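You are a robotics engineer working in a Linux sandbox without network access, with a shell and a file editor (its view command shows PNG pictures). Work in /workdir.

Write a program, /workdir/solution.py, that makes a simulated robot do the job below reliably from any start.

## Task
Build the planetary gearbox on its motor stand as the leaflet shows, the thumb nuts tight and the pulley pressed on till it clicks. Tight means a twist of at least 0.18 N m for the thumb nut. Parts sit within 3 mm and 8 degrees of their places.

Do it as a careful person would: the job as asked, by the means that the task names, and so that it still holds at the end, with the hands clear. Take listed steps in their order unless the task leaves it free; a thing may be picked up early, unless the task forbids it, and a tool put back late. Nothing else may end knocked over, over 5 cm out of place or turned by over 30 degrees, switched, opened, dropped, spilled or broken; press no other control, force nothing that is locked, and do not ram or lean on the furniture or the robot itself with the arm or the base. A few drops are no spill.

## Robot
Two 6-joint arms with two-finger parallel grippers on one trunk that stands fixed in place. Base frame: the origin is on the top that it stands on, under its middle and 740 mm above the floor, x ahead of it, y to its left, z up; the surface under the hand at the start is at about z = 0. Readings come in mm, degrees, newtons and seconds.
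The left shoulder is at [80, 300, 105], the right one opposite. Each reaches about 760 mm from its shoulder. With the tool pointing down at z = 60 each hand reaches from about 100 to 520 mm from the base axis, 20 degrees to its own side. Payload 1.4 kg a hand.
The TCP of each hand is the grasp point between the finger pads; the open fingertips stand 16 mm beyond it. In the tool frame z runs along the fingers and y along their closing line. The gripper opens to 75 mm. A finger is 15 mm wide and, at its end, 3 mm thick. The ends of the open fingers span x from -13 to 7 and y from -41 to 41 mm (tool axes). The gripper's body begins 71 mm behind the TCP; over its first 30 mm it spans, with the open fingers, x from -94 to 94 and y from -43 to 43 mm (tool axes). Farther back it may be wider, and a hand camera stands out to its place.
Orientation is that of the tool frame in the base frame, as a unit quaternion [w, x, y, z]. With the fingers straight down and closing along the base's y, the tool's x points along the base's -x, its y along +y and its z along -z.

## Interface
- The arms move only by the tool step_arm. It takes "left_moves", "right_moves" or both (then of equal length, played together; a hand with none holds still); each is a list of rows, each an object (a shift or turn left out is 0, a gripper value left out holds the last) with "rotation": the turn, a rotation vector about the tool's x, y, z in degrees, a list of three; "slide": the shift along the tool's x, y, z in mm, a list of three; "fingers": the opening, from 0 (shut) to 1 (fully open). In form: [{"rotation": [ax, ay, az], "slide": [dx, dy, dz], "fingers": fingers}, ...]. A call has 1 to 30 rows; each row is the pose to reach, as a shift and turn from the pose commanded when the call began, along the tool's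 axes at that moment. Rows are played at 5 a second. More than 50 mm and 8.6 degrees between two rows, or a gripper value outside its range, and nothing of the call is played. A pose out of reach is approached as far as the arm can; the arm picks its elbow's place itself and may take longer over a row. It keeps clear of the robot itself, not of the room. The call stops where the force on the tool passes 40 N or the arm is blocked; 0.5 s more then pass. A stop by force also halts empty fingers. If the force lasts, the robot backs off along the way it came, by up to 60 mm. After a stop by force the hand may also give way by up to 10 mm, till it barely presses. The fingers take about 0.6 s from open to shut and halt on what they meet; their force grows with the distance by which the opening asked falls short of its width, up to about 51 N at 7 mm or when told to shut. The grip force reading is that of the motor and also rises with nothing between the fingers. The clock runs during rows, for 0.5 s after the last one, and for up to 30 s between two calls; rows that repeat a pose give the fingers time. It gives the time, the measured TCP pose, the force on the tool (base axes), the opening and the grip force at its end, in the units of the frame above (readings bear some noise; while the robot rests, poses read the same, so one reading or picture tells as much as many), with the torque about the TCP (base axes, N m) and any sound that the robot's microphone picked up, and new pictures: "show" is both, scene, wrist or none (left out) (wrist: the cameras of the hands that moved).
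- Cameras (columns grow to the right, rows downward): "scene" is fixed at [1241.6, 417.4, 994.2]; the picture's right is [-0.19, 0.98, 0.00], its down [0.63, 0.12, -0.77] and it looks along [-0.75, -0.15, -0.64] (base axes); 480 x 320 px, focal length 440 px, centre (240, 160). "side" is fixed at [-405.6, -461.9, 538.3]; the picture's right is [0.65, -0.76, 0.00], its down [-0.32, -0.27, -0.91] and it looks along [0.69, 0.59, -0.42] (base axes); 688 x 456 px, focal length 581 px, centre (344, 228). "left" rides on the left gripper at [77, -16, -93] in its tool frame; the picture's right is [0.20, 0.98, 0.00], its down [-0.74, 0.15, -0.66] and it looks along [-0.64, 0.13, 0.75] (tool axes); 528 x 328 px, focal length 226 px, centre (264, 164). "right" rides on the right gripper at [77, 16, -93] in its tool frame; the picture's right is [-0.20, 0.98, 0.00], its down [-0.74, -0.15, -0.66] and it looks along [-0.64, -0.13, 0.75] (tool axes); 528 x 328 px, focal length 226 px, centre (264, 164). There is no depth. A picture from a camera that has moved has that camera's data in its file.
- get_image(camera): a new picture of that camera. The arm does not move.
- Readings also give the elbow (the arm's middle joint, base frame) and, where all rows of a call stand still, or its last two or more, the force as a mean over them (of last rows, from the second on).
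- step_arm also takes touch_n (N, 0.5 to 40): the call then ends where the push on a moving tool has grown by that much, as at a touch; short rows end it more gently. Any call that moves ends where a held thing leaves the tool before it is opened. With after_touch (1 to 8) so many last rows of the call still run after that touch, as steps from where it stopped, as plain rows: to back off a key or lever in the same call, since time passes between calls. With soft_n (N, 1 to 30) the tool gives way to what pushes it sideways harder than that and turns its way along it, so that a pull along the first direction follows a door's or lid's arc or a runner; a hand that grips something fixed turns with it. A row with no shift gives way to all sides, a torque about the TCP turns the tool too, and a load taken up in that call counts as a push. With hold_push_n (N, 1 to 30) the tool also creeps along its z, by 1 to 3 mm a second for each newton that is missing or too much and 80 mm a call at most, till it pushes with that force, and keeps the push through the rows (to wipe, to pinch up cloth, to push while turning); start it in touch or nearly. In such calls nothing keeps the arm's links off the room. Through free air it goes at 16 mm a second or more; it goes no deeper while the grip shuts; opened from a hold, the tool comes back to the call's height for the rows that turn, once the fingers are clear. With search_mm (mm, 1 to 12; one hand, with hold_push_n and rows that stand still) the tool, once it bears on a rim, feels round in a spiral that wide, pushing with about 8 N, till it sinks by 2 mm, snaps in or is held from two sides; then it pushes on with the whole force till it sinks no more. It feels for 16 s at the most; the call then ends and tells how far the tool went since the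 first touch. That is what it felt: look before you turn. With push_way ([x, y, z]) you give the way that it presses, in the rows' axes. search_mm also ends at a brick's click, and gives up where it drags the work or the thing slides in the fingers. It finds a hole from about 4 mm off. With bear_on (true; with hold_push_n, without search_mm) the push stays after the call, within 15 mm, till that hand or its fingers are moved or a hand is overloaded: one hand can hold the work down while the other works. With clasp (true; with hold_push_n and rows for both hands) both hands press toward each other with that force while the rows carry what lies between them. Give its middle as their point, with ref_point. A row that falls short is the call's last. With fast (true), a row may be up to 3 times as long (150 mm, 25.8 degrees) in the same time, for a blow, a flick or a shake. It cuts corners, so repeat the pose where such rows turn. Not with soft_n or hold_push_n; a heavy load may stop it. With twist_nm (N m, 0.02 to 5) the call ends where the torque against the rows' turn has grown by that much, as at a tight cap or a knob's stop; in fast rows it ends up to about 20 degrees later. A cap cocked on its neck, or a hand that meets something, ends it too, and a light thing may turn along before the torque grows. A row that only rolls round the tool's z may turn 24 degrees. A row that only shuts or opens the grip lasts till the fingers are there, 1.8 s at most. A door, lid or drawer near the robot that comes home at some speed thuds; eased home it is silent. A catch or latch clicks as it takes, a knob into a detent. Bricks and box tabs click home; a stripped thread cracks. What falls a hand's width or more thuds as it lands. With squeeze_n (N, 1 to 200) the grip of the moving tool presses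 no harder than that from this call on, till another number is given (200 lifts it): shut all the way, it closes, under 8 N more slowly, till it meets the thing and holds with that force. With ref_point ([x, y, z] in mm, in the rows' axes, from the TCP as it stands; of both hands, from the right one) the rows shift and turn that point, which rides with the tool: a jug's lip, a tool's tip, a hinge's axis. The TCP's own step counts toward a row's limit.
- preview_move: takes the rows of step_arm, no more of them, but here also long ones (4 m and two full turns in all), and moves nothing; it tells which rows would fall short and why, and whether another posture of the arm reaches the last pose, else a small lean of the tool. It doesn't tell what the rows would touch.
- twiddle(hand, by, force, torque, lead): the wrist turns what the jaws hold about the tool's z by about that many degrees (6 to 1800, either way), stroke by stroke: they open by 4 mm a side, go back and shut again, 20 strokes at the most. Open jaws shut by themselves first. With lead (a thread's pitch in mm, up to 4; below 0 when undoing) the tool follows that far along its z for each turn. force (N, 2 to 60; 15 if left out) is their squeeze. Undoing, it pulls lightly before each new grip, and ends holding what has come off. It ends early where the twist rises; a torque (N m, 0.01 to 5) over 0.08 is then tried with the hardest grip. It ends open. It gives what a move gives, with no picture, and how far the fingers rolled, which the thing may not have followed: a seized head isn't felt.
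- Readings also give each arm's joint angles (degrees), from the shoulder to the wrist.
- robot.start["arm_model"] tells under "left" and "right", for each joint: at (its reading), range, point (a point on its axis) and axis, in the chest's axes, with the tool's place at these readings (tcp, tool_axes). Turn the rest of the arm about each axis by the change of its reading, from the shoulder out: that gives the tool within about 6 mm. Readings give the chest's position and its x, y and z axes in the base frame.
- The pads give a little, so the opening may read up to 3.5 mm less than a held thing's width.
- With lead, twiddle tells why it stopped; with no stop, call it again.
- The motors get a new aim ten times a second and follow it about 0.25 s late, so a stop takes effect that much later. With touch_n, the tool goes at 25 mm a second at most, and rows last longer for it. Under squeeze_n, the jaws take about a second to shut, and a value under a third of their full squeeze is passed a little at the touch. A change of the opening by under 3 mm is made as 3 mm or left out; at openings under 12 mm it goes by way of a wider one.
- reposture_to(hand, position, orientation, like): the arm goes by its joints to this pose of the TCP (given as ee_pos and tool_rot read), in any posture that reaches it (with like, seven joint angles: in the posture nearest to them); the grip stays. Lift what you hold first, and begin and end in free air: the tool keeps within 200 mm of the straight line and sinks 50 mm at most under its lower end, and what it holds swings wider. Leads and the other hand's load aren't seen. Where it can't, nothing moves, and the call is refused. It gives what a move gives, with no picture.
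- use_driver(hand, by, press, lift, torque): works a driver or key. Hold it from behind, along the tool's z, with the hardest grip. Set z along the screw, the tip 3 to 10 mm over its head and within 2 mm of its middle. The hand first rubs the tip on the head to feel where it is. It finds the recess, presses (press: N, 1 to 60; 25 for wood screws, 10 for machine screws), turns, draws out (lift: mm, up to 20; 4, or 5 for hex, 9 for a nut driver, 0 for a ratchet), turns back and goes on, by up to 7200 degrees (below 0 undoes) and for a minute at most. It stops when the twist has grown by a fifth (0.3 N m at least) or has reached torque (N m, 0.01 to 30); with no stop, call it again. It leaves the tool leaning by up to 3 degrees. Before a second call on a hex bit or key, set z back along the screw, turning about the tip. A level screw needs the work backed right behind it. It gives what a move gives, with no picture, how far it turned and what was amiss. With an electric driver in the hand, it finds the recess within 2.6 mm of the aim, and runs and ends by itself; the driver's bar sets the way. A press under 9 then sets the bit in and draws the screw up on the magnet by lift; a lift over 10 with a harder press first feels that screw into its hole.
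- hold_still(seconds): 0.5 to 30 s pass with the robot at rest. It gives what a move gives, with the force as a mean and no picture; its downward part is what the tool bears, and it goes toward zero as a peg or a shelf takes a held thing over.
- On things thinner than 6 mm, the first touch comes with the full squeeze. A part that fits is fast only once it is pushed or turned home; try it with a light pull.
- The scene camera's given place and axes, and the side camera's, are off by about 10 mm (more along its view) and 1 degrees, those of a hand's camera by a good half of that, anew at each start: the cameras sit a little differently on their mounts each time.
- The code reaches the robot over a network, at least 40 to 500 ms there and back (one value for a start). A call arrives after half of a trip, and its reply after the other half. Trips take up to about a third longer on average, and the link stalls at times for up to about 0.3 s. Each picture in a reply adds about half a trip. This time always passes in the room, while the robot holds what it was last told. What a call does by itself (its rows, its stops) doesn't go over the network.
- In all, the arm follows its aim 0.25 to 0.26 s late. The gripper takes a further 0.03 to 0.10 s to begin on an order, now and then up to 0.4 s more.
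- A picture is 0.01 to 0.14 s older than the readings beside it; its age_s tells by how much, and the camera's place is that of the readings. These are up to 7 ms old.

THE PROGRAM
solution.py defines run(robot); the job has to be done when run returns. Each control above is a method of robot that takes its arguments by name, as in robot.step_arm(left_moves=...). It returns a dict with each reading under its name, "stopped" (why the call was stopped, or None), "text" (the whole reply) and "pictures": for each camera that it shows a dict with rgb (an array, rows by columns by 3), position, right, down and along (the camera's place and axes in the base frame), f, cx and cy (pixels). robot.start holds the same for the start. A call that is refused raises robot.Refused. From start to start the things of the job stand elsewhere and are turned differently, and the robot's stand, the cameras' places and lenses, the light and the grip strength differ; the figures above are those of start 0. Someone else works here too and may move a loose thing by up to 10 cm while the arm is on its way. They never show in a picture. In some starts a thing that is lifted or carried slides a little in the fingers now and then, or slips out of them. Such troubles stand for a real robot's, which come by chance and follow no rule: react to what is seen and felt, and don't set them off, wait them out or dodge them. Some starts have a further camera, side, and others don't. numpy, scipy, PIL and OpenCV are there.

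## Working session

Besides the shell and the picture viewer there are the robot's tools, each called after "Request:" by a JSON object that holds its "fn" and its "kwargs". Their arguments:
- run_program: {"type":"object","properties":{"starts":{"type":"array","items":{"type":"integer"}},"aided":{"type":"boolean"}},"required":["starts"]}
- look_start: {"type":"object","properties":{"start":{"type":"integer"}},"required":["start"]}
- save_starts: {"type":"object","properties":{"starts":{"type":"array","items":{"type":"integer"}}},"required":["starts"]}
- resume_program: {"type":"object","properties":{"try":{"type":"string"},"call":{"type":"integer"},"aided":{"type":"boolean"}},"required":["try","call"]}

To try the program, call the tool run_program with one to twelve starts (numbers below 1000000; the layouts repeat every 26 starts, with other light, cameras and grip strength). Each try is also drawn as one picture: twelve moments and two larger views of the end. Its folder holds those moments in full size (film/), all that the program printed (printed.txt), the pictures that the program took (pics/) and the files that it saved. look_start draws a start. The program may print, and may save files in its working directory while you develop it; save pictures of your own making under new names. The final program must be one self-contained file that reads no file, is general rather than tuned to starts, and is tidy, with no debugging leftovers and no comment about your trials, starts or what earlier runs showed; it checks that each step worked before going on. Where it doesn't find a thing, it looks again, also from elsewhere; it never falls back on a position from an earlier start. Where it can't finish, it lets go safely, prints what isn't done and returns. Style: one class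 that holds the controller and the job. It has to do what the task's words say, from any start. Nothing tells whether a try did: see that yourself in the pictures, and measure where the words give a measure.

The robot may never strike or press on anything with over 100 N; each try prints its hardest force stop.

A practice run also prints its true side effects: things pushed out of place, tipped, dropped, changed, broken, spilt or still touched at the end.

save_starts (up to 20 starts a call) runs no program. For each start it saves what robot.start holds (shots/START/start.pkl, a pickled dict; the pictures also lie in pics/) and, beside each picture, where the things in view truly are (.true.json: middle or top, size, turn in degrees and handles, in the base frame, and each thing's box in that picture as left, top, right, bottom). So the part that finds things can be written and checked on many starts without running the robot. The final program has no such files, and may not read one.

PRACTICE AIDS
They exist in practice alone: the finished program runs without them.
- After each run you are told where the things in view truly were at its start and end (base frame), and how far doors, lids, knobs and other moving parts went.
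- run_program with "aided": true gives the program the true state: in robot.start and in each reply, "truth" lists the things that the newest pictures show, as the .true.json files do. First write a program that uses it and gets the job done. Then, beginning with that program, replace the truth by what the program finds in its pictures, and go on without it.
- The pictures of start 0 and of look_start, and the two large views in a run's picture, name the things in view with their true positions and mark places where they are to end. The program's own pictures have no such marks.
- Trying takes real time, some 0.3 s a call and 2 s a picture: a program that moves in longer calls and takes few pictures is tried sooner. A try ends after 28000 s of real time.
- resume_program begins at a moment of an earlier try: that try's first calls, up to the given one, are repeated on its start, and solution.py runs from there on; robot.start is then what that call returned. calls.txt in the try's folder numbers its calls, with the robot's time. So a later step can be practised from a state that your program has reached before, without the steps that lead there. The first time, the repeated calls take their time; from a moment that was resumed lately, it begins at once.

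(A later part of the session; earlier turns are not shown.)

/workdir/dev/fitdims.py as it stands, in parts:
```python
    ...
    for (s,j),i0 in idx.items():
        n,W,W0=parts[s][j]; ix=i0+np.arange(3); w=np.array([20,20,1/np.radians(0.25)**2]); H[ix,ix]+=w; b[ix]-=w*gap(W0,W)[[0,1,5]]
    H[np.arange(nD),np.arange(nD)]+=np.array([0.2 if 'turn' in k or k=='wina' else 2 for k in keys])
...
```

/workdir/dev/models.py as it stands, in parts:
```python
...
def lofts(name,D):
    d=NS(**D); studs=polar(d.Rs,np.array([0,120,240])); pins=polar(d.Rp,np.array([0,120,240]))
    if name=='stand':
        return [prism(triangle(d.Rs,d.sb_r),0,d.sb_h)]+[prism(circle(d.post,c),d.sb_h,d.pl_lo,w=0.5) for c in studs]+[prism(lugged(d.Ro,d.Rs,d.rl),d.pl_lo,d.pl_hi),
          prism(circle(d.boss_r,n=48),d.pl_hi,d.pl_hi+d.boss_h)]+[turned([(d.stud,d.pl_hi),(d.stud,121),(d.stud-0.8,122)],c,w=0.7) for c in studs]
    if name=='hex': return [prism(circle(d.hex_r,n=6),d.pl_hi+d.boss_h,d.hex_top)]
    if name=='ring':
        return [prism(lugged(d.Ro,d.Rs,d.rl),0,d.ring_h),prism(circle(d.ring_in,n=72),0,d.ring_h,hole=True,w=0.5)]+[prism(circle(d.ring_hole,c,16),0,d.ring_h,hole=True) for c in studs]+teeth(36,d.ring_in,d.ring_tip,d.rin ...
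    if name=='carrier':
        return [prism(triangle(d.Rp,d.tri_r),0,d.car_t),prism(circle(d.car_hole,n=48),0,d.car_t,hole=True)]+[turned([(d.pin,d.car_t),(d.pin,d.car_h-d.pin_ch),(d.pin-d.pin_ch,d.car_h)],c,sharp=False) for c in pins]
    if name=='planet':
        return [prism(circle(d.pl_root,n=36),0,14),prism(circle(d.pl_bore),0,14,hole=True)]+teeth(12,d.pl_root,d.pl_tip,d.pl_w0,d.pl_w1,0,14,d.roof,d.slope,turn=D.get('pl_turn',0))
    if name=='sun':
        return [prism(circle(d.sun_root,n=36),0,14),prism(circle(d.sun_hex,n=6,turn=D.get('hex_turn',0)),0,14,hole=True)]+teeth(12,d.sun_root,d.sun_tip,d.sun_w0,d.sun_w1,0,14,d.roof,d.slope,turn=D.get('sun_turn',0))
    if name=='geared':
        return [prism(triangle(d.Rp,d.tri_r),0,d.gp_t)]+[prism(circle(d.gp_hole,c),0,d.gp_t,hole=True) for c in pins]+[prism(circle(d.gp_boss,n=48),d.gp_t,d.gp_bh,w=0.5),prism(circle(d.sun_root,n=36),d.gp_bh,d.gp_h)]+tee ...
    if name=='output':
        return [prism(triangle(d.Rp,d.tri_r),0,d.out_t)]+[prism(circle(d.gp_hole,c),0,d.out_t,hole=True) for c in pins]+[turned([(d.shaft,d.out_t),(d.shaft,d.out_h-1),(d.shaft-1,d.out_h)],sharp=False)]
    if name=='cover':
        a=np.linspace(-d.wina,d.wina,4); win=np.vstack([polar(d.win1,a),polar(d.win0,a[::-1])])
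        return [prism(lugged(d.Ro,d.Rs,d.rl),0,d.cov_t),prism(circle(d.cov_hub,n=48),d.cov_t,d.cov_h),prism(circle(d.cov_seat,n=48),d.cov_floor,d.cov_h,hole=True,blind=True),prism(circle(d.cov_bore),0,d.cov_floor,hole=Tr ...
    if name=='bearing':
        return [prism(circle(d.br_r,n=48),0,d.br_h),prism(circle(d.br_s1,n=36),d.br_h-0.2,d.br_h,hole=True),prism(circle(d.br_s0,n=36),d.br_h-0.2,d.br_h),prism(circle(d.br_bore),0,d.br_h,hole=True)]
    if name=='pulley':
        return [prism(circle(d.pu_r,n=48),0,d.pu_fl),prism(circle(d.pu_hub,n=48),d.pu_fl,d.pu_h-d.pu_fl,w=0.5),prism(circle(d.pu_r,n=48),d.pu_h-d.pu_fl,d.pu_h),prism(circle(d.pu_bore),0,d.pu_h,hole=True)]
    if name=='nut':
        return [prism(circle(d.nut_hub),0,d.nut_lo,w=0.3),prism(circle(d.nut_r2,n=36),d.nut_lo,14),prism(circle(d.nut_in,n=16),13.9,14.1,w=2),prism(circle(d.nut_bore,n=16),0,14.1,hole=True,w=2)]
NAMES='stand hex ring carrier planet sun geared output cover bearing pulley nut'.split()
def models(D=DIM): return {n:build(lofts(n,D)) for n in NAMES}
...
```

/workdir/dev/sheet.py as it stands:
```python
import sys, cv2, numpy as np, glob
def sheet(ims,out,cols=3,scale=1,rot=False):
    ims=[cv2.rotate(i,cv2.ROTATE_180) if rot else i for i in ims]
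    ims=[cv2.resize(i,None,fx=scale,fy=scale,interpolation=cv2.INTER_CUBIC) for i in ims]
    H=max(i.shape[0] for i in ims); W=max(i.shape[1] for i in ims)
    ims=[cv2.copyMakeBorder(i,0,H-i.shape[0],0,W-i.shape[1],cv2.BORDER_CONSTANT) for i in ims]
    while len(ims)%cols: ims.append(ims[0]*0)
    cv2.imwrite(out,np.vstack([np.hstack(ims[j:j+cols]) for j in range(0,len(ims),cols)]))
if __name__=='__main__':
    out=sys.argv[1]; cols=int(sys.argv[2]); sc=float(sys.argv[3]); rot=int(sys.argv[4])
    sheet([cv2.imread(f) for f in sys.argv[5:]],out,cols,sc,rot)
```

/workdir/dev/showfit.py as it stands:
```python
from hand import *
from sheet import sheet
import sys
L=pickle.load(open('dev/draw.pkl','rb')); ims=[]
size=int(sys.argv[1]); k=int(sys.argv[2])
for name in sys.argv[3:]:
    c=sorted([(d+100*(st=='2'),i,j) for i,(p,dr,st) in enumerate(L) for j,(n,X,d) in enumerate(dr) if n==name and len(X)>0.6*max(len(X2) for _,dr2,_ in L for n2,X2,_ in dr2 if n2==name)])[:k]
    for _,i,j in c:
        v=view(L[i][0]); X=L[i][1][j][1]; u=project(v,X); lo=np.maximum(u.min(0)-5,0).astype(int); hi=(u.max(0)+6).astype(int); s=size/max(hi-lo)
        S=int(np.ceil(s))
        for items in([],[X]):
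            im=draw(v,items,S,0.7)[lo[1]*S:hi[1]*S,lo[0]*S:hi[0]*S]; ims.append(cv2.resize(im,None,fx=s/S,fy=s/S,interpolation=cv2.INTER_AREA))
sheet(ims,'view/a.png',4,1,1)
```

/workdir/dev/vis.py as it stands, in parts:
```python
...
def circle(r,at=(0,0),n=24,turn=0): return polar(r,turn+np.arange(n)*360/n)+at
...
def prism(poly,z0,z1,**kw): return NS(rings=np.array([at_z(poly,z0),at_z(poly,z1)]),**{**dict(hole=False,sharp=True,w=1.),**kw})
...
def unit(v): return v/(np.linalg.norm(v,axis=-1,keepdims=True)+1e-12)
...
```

View /workdir/view/a.png

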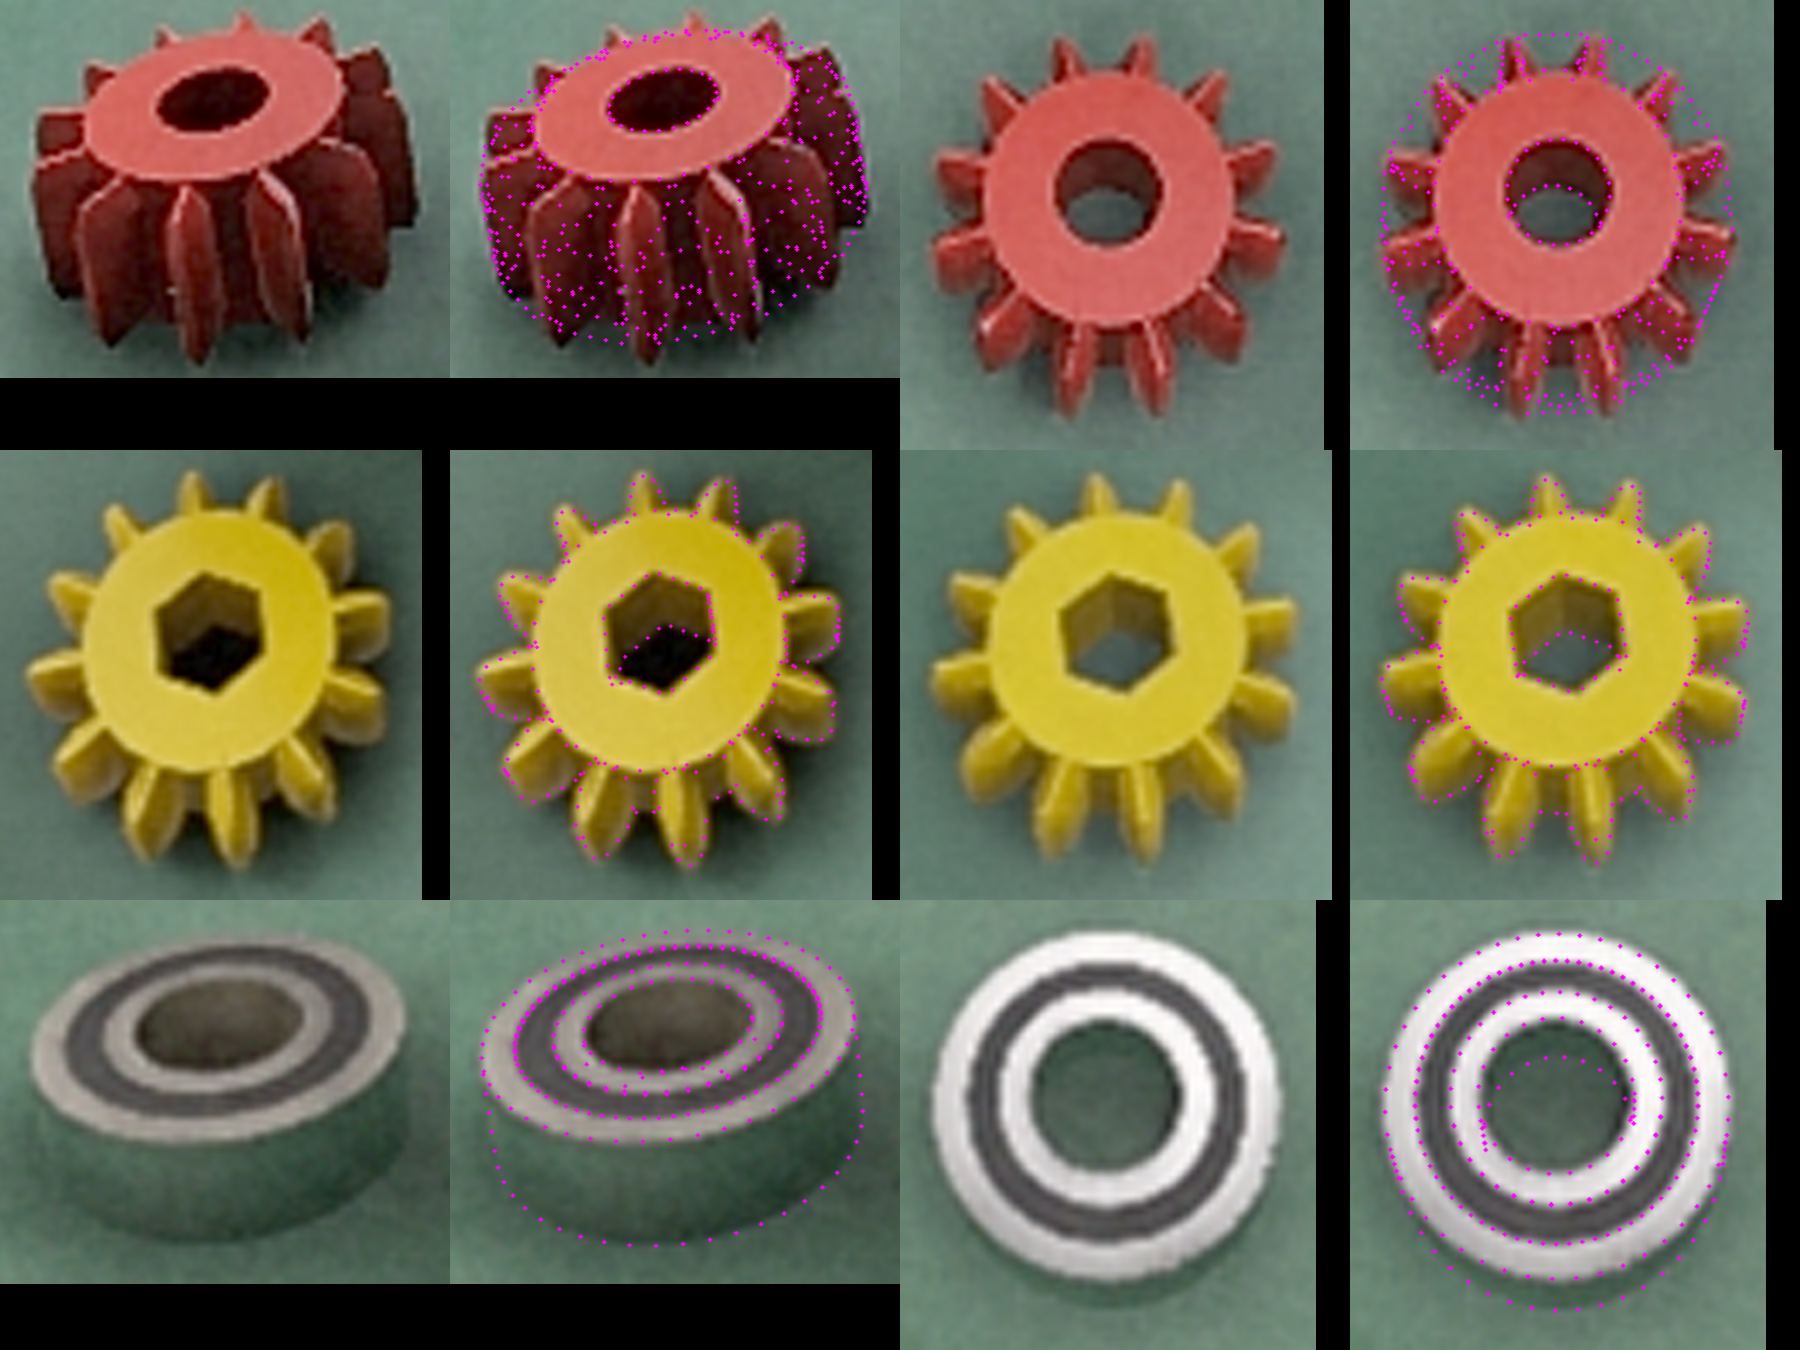

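```bash
cd /workdir; python3 - <<'E'
import sys; sys.path.insert(0,'dev')
from hand import *
from sheet import sheet
G,TR=pickle.load(open('dev/geo2.pkl','rb'))
ims=[]
for i in range(25,33):
    im=G[i]['pic']['rgb'][:,:,::-1].copy(); ims.append(im)
sheet(ims,'view/a.png',4,0.9,0)
E
```

```text
(no output)
```

View /workdir/view/a.png

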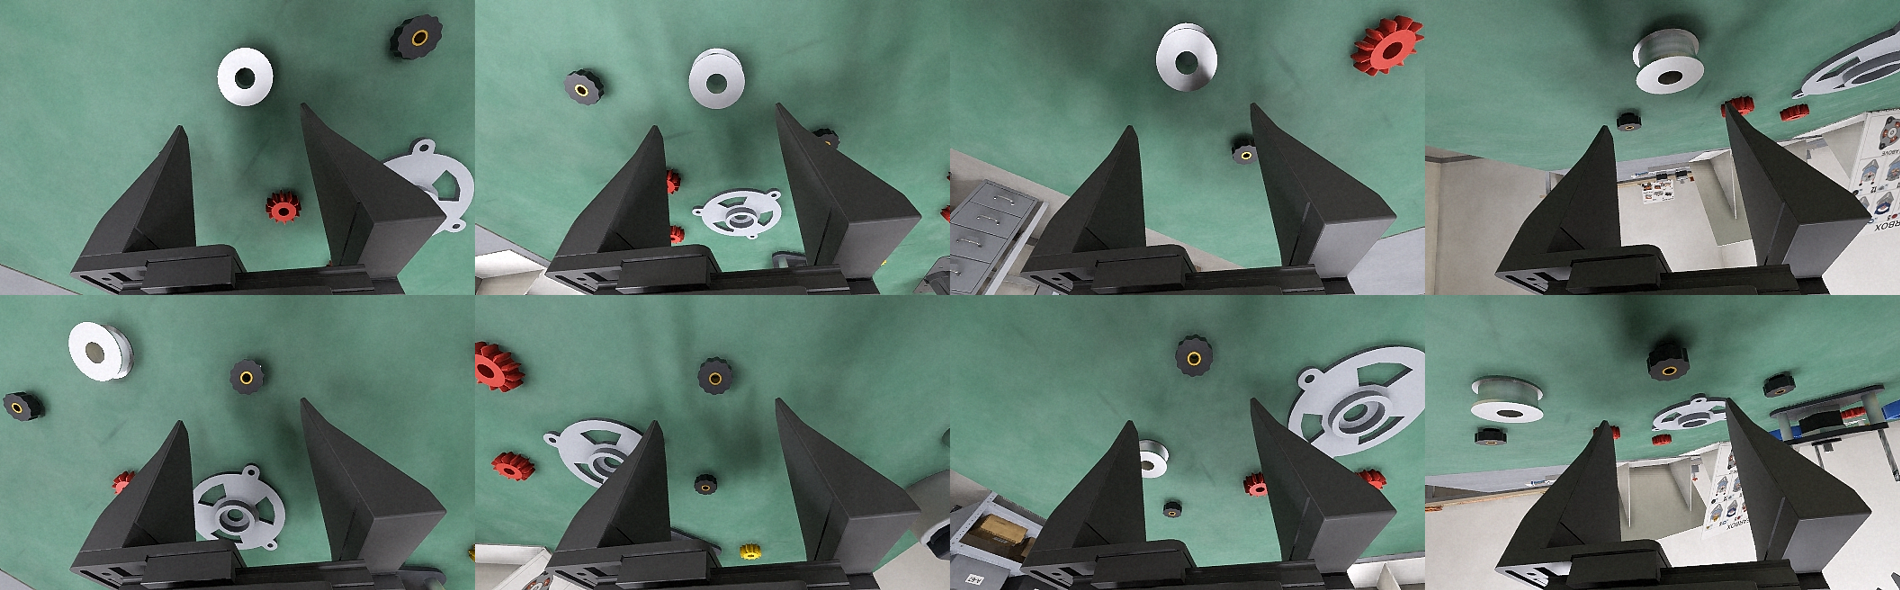

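```bash
cd /workdir; python3 - <<'E'
import sys; sys.path.insert(0,'dev')
from hand import *
G,TR=pickle.load(open('dev/geo2.pkl','rb'))
ids=[i for i,e in enumerate(G) if e['C'] is not None and i not in(21,27)]
Cs,parts=pickle.load(open('dev/geo3.pkl','rb')); C=dict(zip(ids,Cs))
def tri(obs):
    A=np.zeros((3,3));b=np.zeros(3)
    for i,x,y in obs:
        x=(x-475*((i-25)%4))/.9; y=(y-295*((i-25)//4))/.9
        d=unit(C[i][:3,:3]@[x-263.5,y-163.5,226.4]); Pm=np.eye(3)-np.outer(d,d); A+=Pm; b+=Pm@C[i][:3,3]
    return np.linalg.solve(A,b)
new=[('pulley',tri([(25,245,78),(26,716,83),(28,1673,78),(29,94,352),(32,1510,413)])),('nut',tri([(25,420,38),(29,246,377),(30,715,378),(31,1194,358),(32,1669,370)])),('nut',tri([(26,582,90),(29,20,408),(28,1630,121)]))]
print(new)
for n,p in new: W=mk(p=(p[0],p[1],0)); parts['1'].append([n,W,None])
pickle.dump((Cs,parts),open('dev/geo3.pkl','wb'))
D=json.load(open('dev/dims.json')); D.update(pl_turn=15,pl_w0=3.5,pl_w1=1.3,slope=1.5,roof=2.5,pu_bore=7.3,pu_h=new[0][1][2],nut_h=new[1][1][2],nut_lo=1.,ring_roof=2.5); json.dump(D,open('dev/dims.json','w'))
E
python3 - <<'E'
import re
s=open('/workdir/dev/fitdims.py').read()
s=s.replace("n,W,W0=parts[s][j]; ix=i0+np.arange(3); w=np.array([20,20,1/np.radians(0.25)**2]);","n,W,W0=parts[s][j]; ix=i0+np.arange(3); w=np.array([20,20,1/np.radians(0.25)**2])*(1 if W0 is not None else 0.01); W0=W if W0 is None else W0;")
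open('/workdir/dev/fitdims.py','w').write(s)
s=open('/workdir/dev/models.py').read()
s=s.replace("return [prism(circle(d.nut_hub),0,d.nut_lo,w=0.3),prism(circle(d.nut_r2,n=36),d.nut_lo,14),prism(circle(d.nut_in,n=16),13.9,14.1,w=2),prism(circle(d.nut_bore,n=16),0,14.1,hole=True,w=2)]","return [prism(circle(d.nut_hub),0,d.nut_lo,w=0.3),prism(circle(d.nut_r2,n=36),d.nut_lo,d.nut_h),prism(circle(d.nut_in,n=16),d.nut_h-0.1,d.nut_h+0.1,w=2),prism(circle(d.nut_bore,n=16),0,d.nut_h+0.1,hole=True,w=2)]")
open('/workdir/dev/models.py','w').write(s)
E
time python3 dev/fitdims.py '[2.5,2,2,1.5,1.5,1.5,1.2,1.2,1,1,1,.8,.8]'; python3 dev/showfit.py 450 4 nut pulley
```

```text
[('pulley', array([ 354.73, -219.57,   19.32])), ('nut', array([ 282.61, -132.39,   13.91])), ('nut', array([ 459.33, -247.26,    8.56]))]
0 {'planet': 0.74, 'ring': 0.55, 'carrier': 0.87, 'stand': 0.64, 'sun': 0.83, 'cover': 0.89, 'nut': 0.69, 'pulley': 0.67, 'output': 0.79, 'geared': 0.84, 'bearing': 0.85}
1 {'planet': 0.73, 'ring': 0.55, 'carrier': 0.86, 'stand': 0.63, 'sun': 0.82, 'cover': 0.88, 'nut': 0.76, 'pulley': 0.73, 'output': 0.78, 'geared': 0.83, 'bearing': 0.84}
2 {'planet': 0.73, 'ring': 0.55, 'carrier': 0.86, 'stand': 0.63, 'sun': 0.82, 'cover': 0.88, 'nut': 0.82, 'pulley': 0.85, 'output': 0.82, 'geared': 0.83, 'bearing': 0.84}
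3 {'planet': 0.72, 'ring': 0.54, 'carrier': 0.85, 'stand': 0.61, 'sun': 0.8, 'cover': 0.86, 'nut': 0.81, 'pulley': 0.88, 'output': 0.77, 'geared': 0.81, 'bearing': 0.83}
4 {'planet': 0.72, 'ring': 0.53, 'carrier': 0.85, 'stand': 0.61, 'sun': 0.81, 'cover': 0.86, 'nut': 0.83, 'pulley': 0.91, 'output': 0.81, 'geared': 0.81, 'bearing': 0.83}
5 {'planet': 0.72, 'ring': 0.53, 'carrier': 0.85, 'stand': 0.62, 'sun': 0.81, 'cover': 0.86, 'nut': 0.83, 'pulley': 0.91, 'output': 0.77, 'geared': 0.81, 'bearing': 0.83}
6 {'planet': 0.7, 'ring': 0.51, 'carrier': 0.84, 'stand': 0.6, 'sun': 0.79, 'cover': 0.84, 'nut': 0.81, 'pulley': 0.9, 'output': 0.79, 'geared': 0.79, 'bearing': 0.82}
7 {'planet': 0.7, 'ring': 0.51, 'carrier': 0.84, 'stand': 0.6, 'sun': 0.79, 'cover': 0.85, 'nut': 0.81, 'pulley': 0.91, 'output': 0.76, 'geared': 0.79, 'bearing': 0.82}
8 {'planet': 0.68, 'ring': 0.5, 'carrier': 0.82, 'stand': 0.58, 'sun': 0.77, 'cover': 0.83, 'nut': 0.79, 'pulley': 0.9, 'output': 0.74, 'geared': 0.78, 'bearing': 0.82}
9 {'planet': 0.68, 'ring': 0.5, 'carrier': 0.82, 'stand': 0.58, 'sun': 0.77, 'cover': 0.83, 'nut': 0.79, 'pulley': 0.9, 'output': 0.74, 'geared': 0.78, 'bearing': 0.82}
10 {'planet': 0.68, 'ring': 0.5, 'carrier': 0.82, 'stand': 0.59, 'sun': 0.77, 'cover': 0.83, 'nut': 0.79, 'pulley': 0.9, 'output': 0.75, 'geared': 0.78, 'bearing': 0.82}
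11 {'planet': 0.65, 'ring': 0.48, 'carrier': 0.8, 'stand': 0.56, 'sun': 0.75, 'cover': 0.81, 'nut': 0.76, 'pulley': 0.88, 'output': 0.72, 'geared': 0.75, 'bearing': 0.8}
12 {'planet': 0.65, 'ring': 0.49, 'carrier': 0.8, 'stand': 0.57, 'sun': 0.75, 'cover': 0.81, 'nut': 0.76, 'pulley': 0.88, 'output': 0.75, 'geared': 0.75, 'bearing': 0.8}
Rs=57.99(0.05), Ro=53.04(0.04), rl=8.11(0.03), sb_r=15.94(0.14), sb_h=7.68(0.42), post=7.06(0.13), pl_lo=48.11(0.22), pl_hi=55.86(0.14), boss_r=17.64(0.30), boss_h=4.27(0.32), stud=2.72(0.06), ring_h=24.37(0.11), ring_in=47.83(0.05), ring_tip=43.03(0.06), ring_hole=3.25(0.05), ring_w0=4.77(0.12), ring_w1=1.91(0.15), ring_roof=0.75(0.12), Rp=30.09(0.06), tri_r=9.29(0.04), car_t=4.42(0.25), car_hole=18.10(0.10), pin=5.01(0.14), car_h=23.33(0.48), pin_ch=1.40(0.55), pl_root=11.96(0.04), pl_tip=17.02(0.07), pl_bore=4.99(0.05), pl_w0=3.67(0.16), pl_w1=1.62(0.16), roof=1.79(0.13), slope=1.40(0.23), sun_root=12.00(0.04), sun_tip=17.07(0.10), sun_hex=5.82(0.08), sun_w0=3.68(0.20), sun_w1=1.73(0.21), gp_t=3.86(0.19), gp_hole=5.04(0.04), gp_boss=18.14(0.10), gp_bh=6.19(0.46), gp_h=23.09(0.23), out_t=3.97(0.21), out_h=35.56(0.41), shaft=7.00(0.20), cov_t=4.91(0.09), cov_hub=21.03(0.05), cov_h=12.93(0.11), cov_seat=16.21(0.05), cov_bore=8.84(0.07), cov_floor=5.00(0.15), cov_hole=3.29(0.06), win0=21.04(0.13), win1=42.83(0.05), wina=26.65(0.10), br_r=16.09(0.06), br_h=9.10(0.18), br_bore=7.36(0.08), br_s0=9.96(0.07), br_s1=13.27(0.06), pu_r=20.14(0.05), pu_h=16.58(0.11), pu_bore=7.43(0.07), pu_hub=20.15(0.06), pu_fl=0.20(0.07), nut_r=12.50(0.71), nut_r2=12.73(0.06), nut_lo=4.30(0.31), nut_hub=7.10(0.62), nut_in=4.60(0.05), nut_bore=3.23(0.05), ring_turn=-0.01(0.06), pl_turn=14.90(0.19), sun_turn=-0.37(0.36), hex_turn=-0.80(1.61), gp_turn=0.03(0.32), nut_h=13.12(0.12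)
real	0m53.274s
user	0m54.222s
sys	0m0.399s
```

View /workdir/view/a.png

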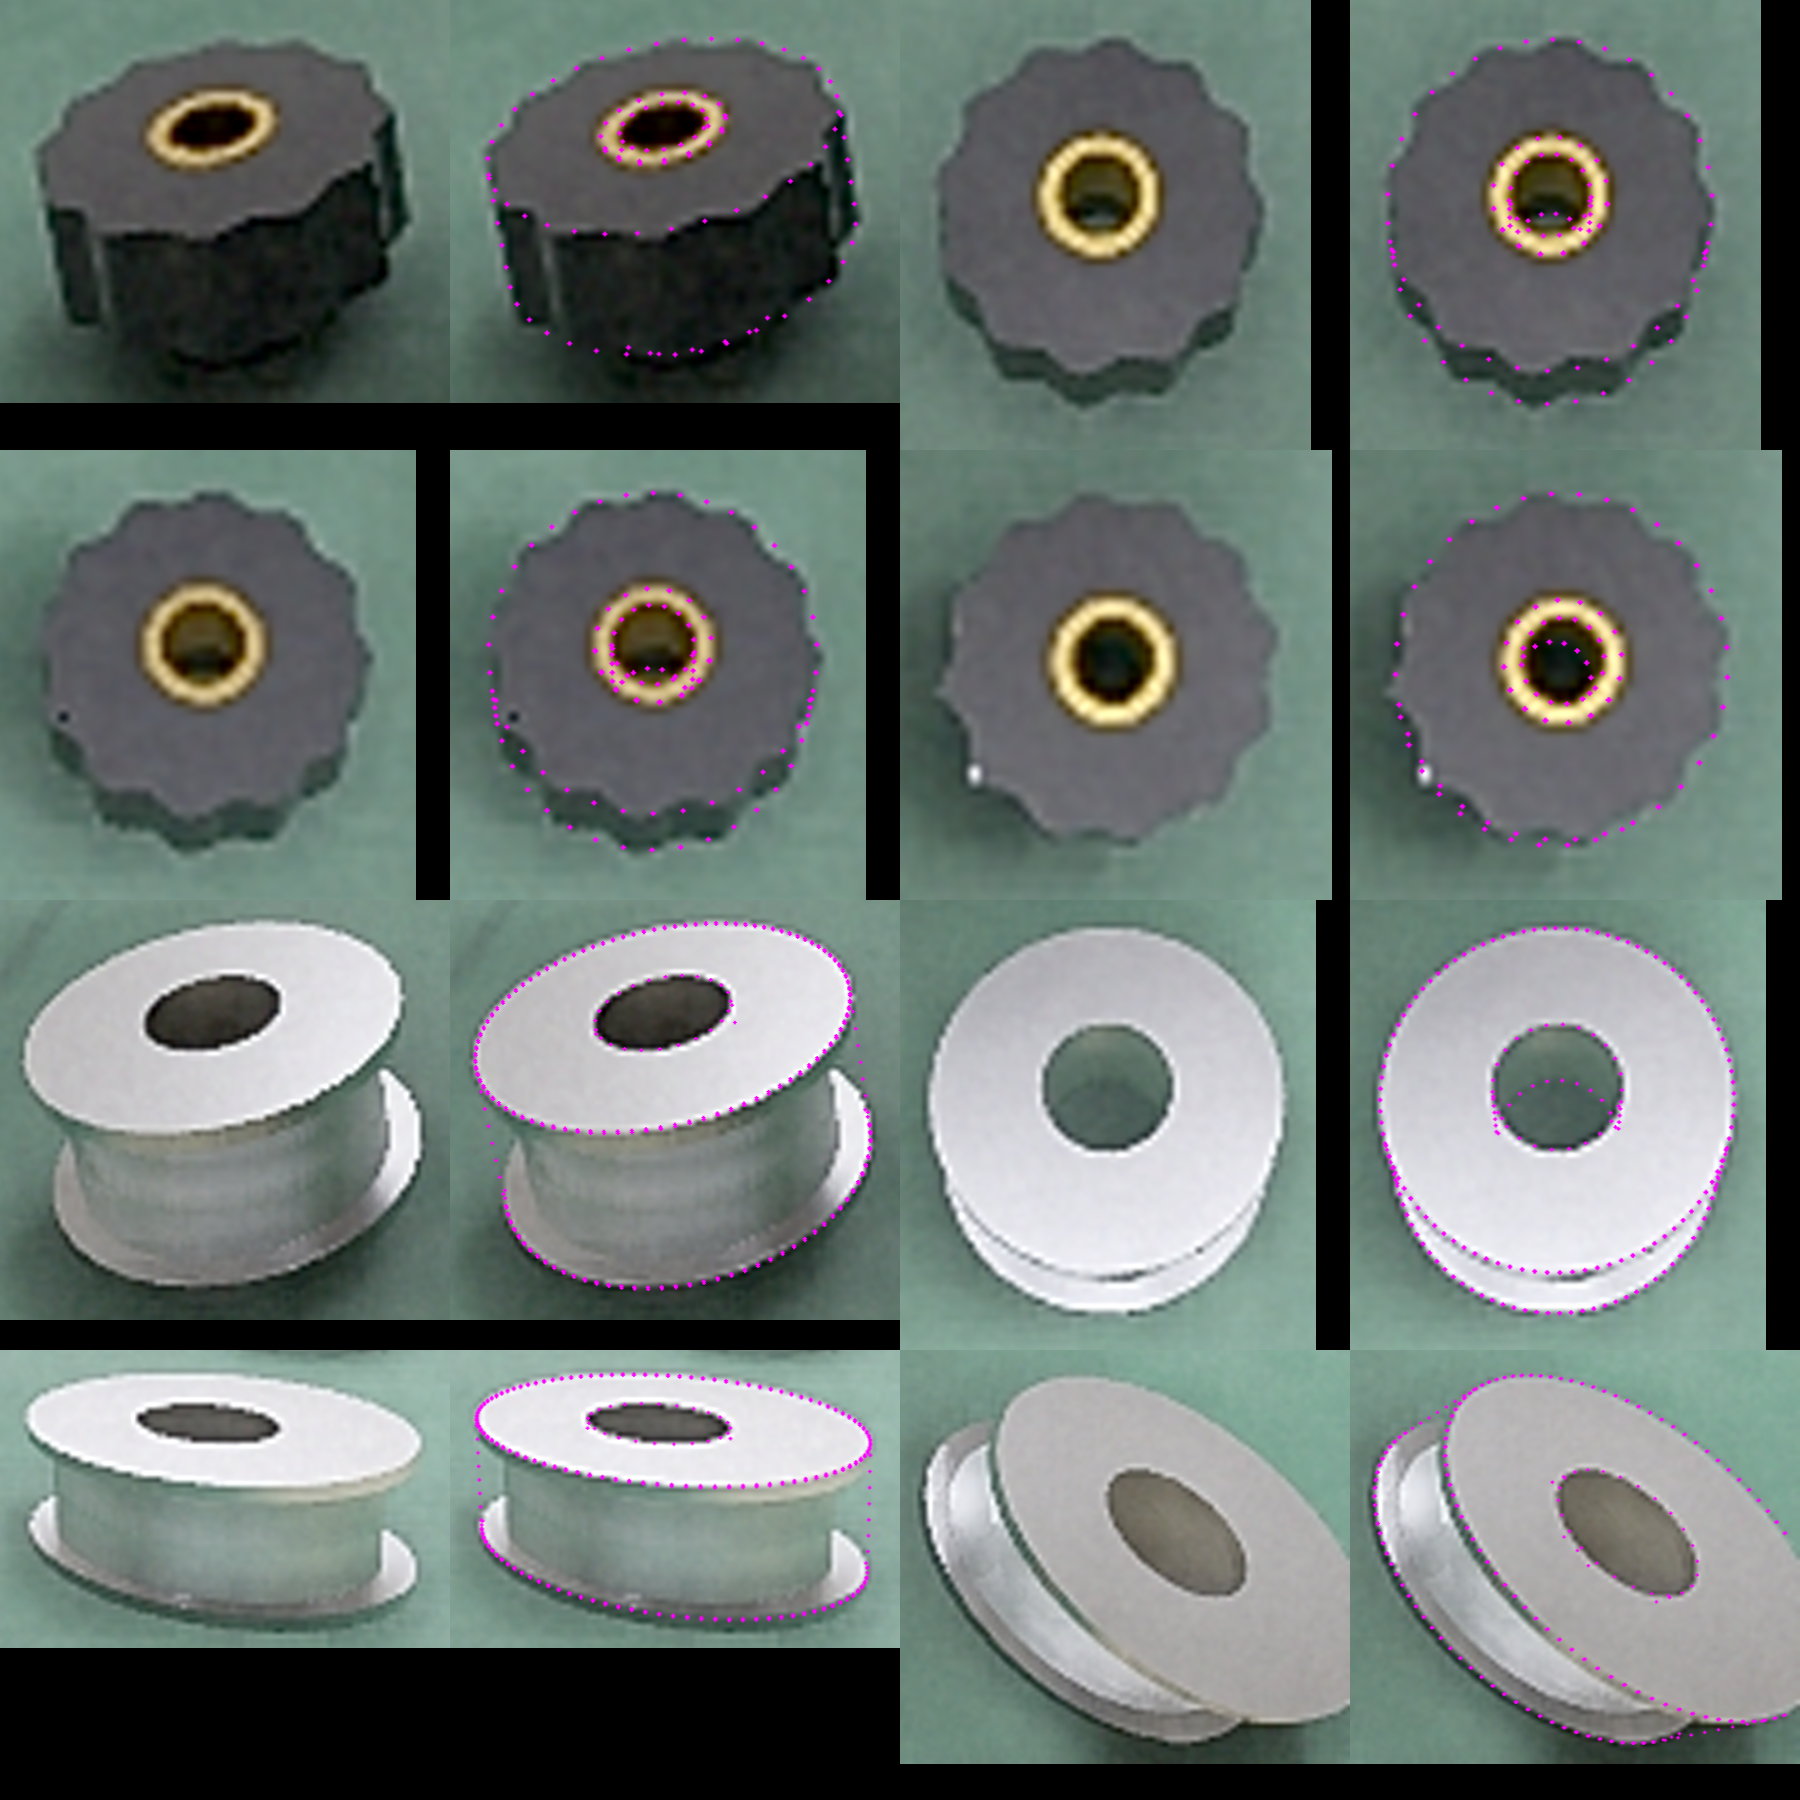

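```bash
cd /workdir; python3 dev/showfit.py 480 2 ring stand output geared
```

```text
(no output)
```

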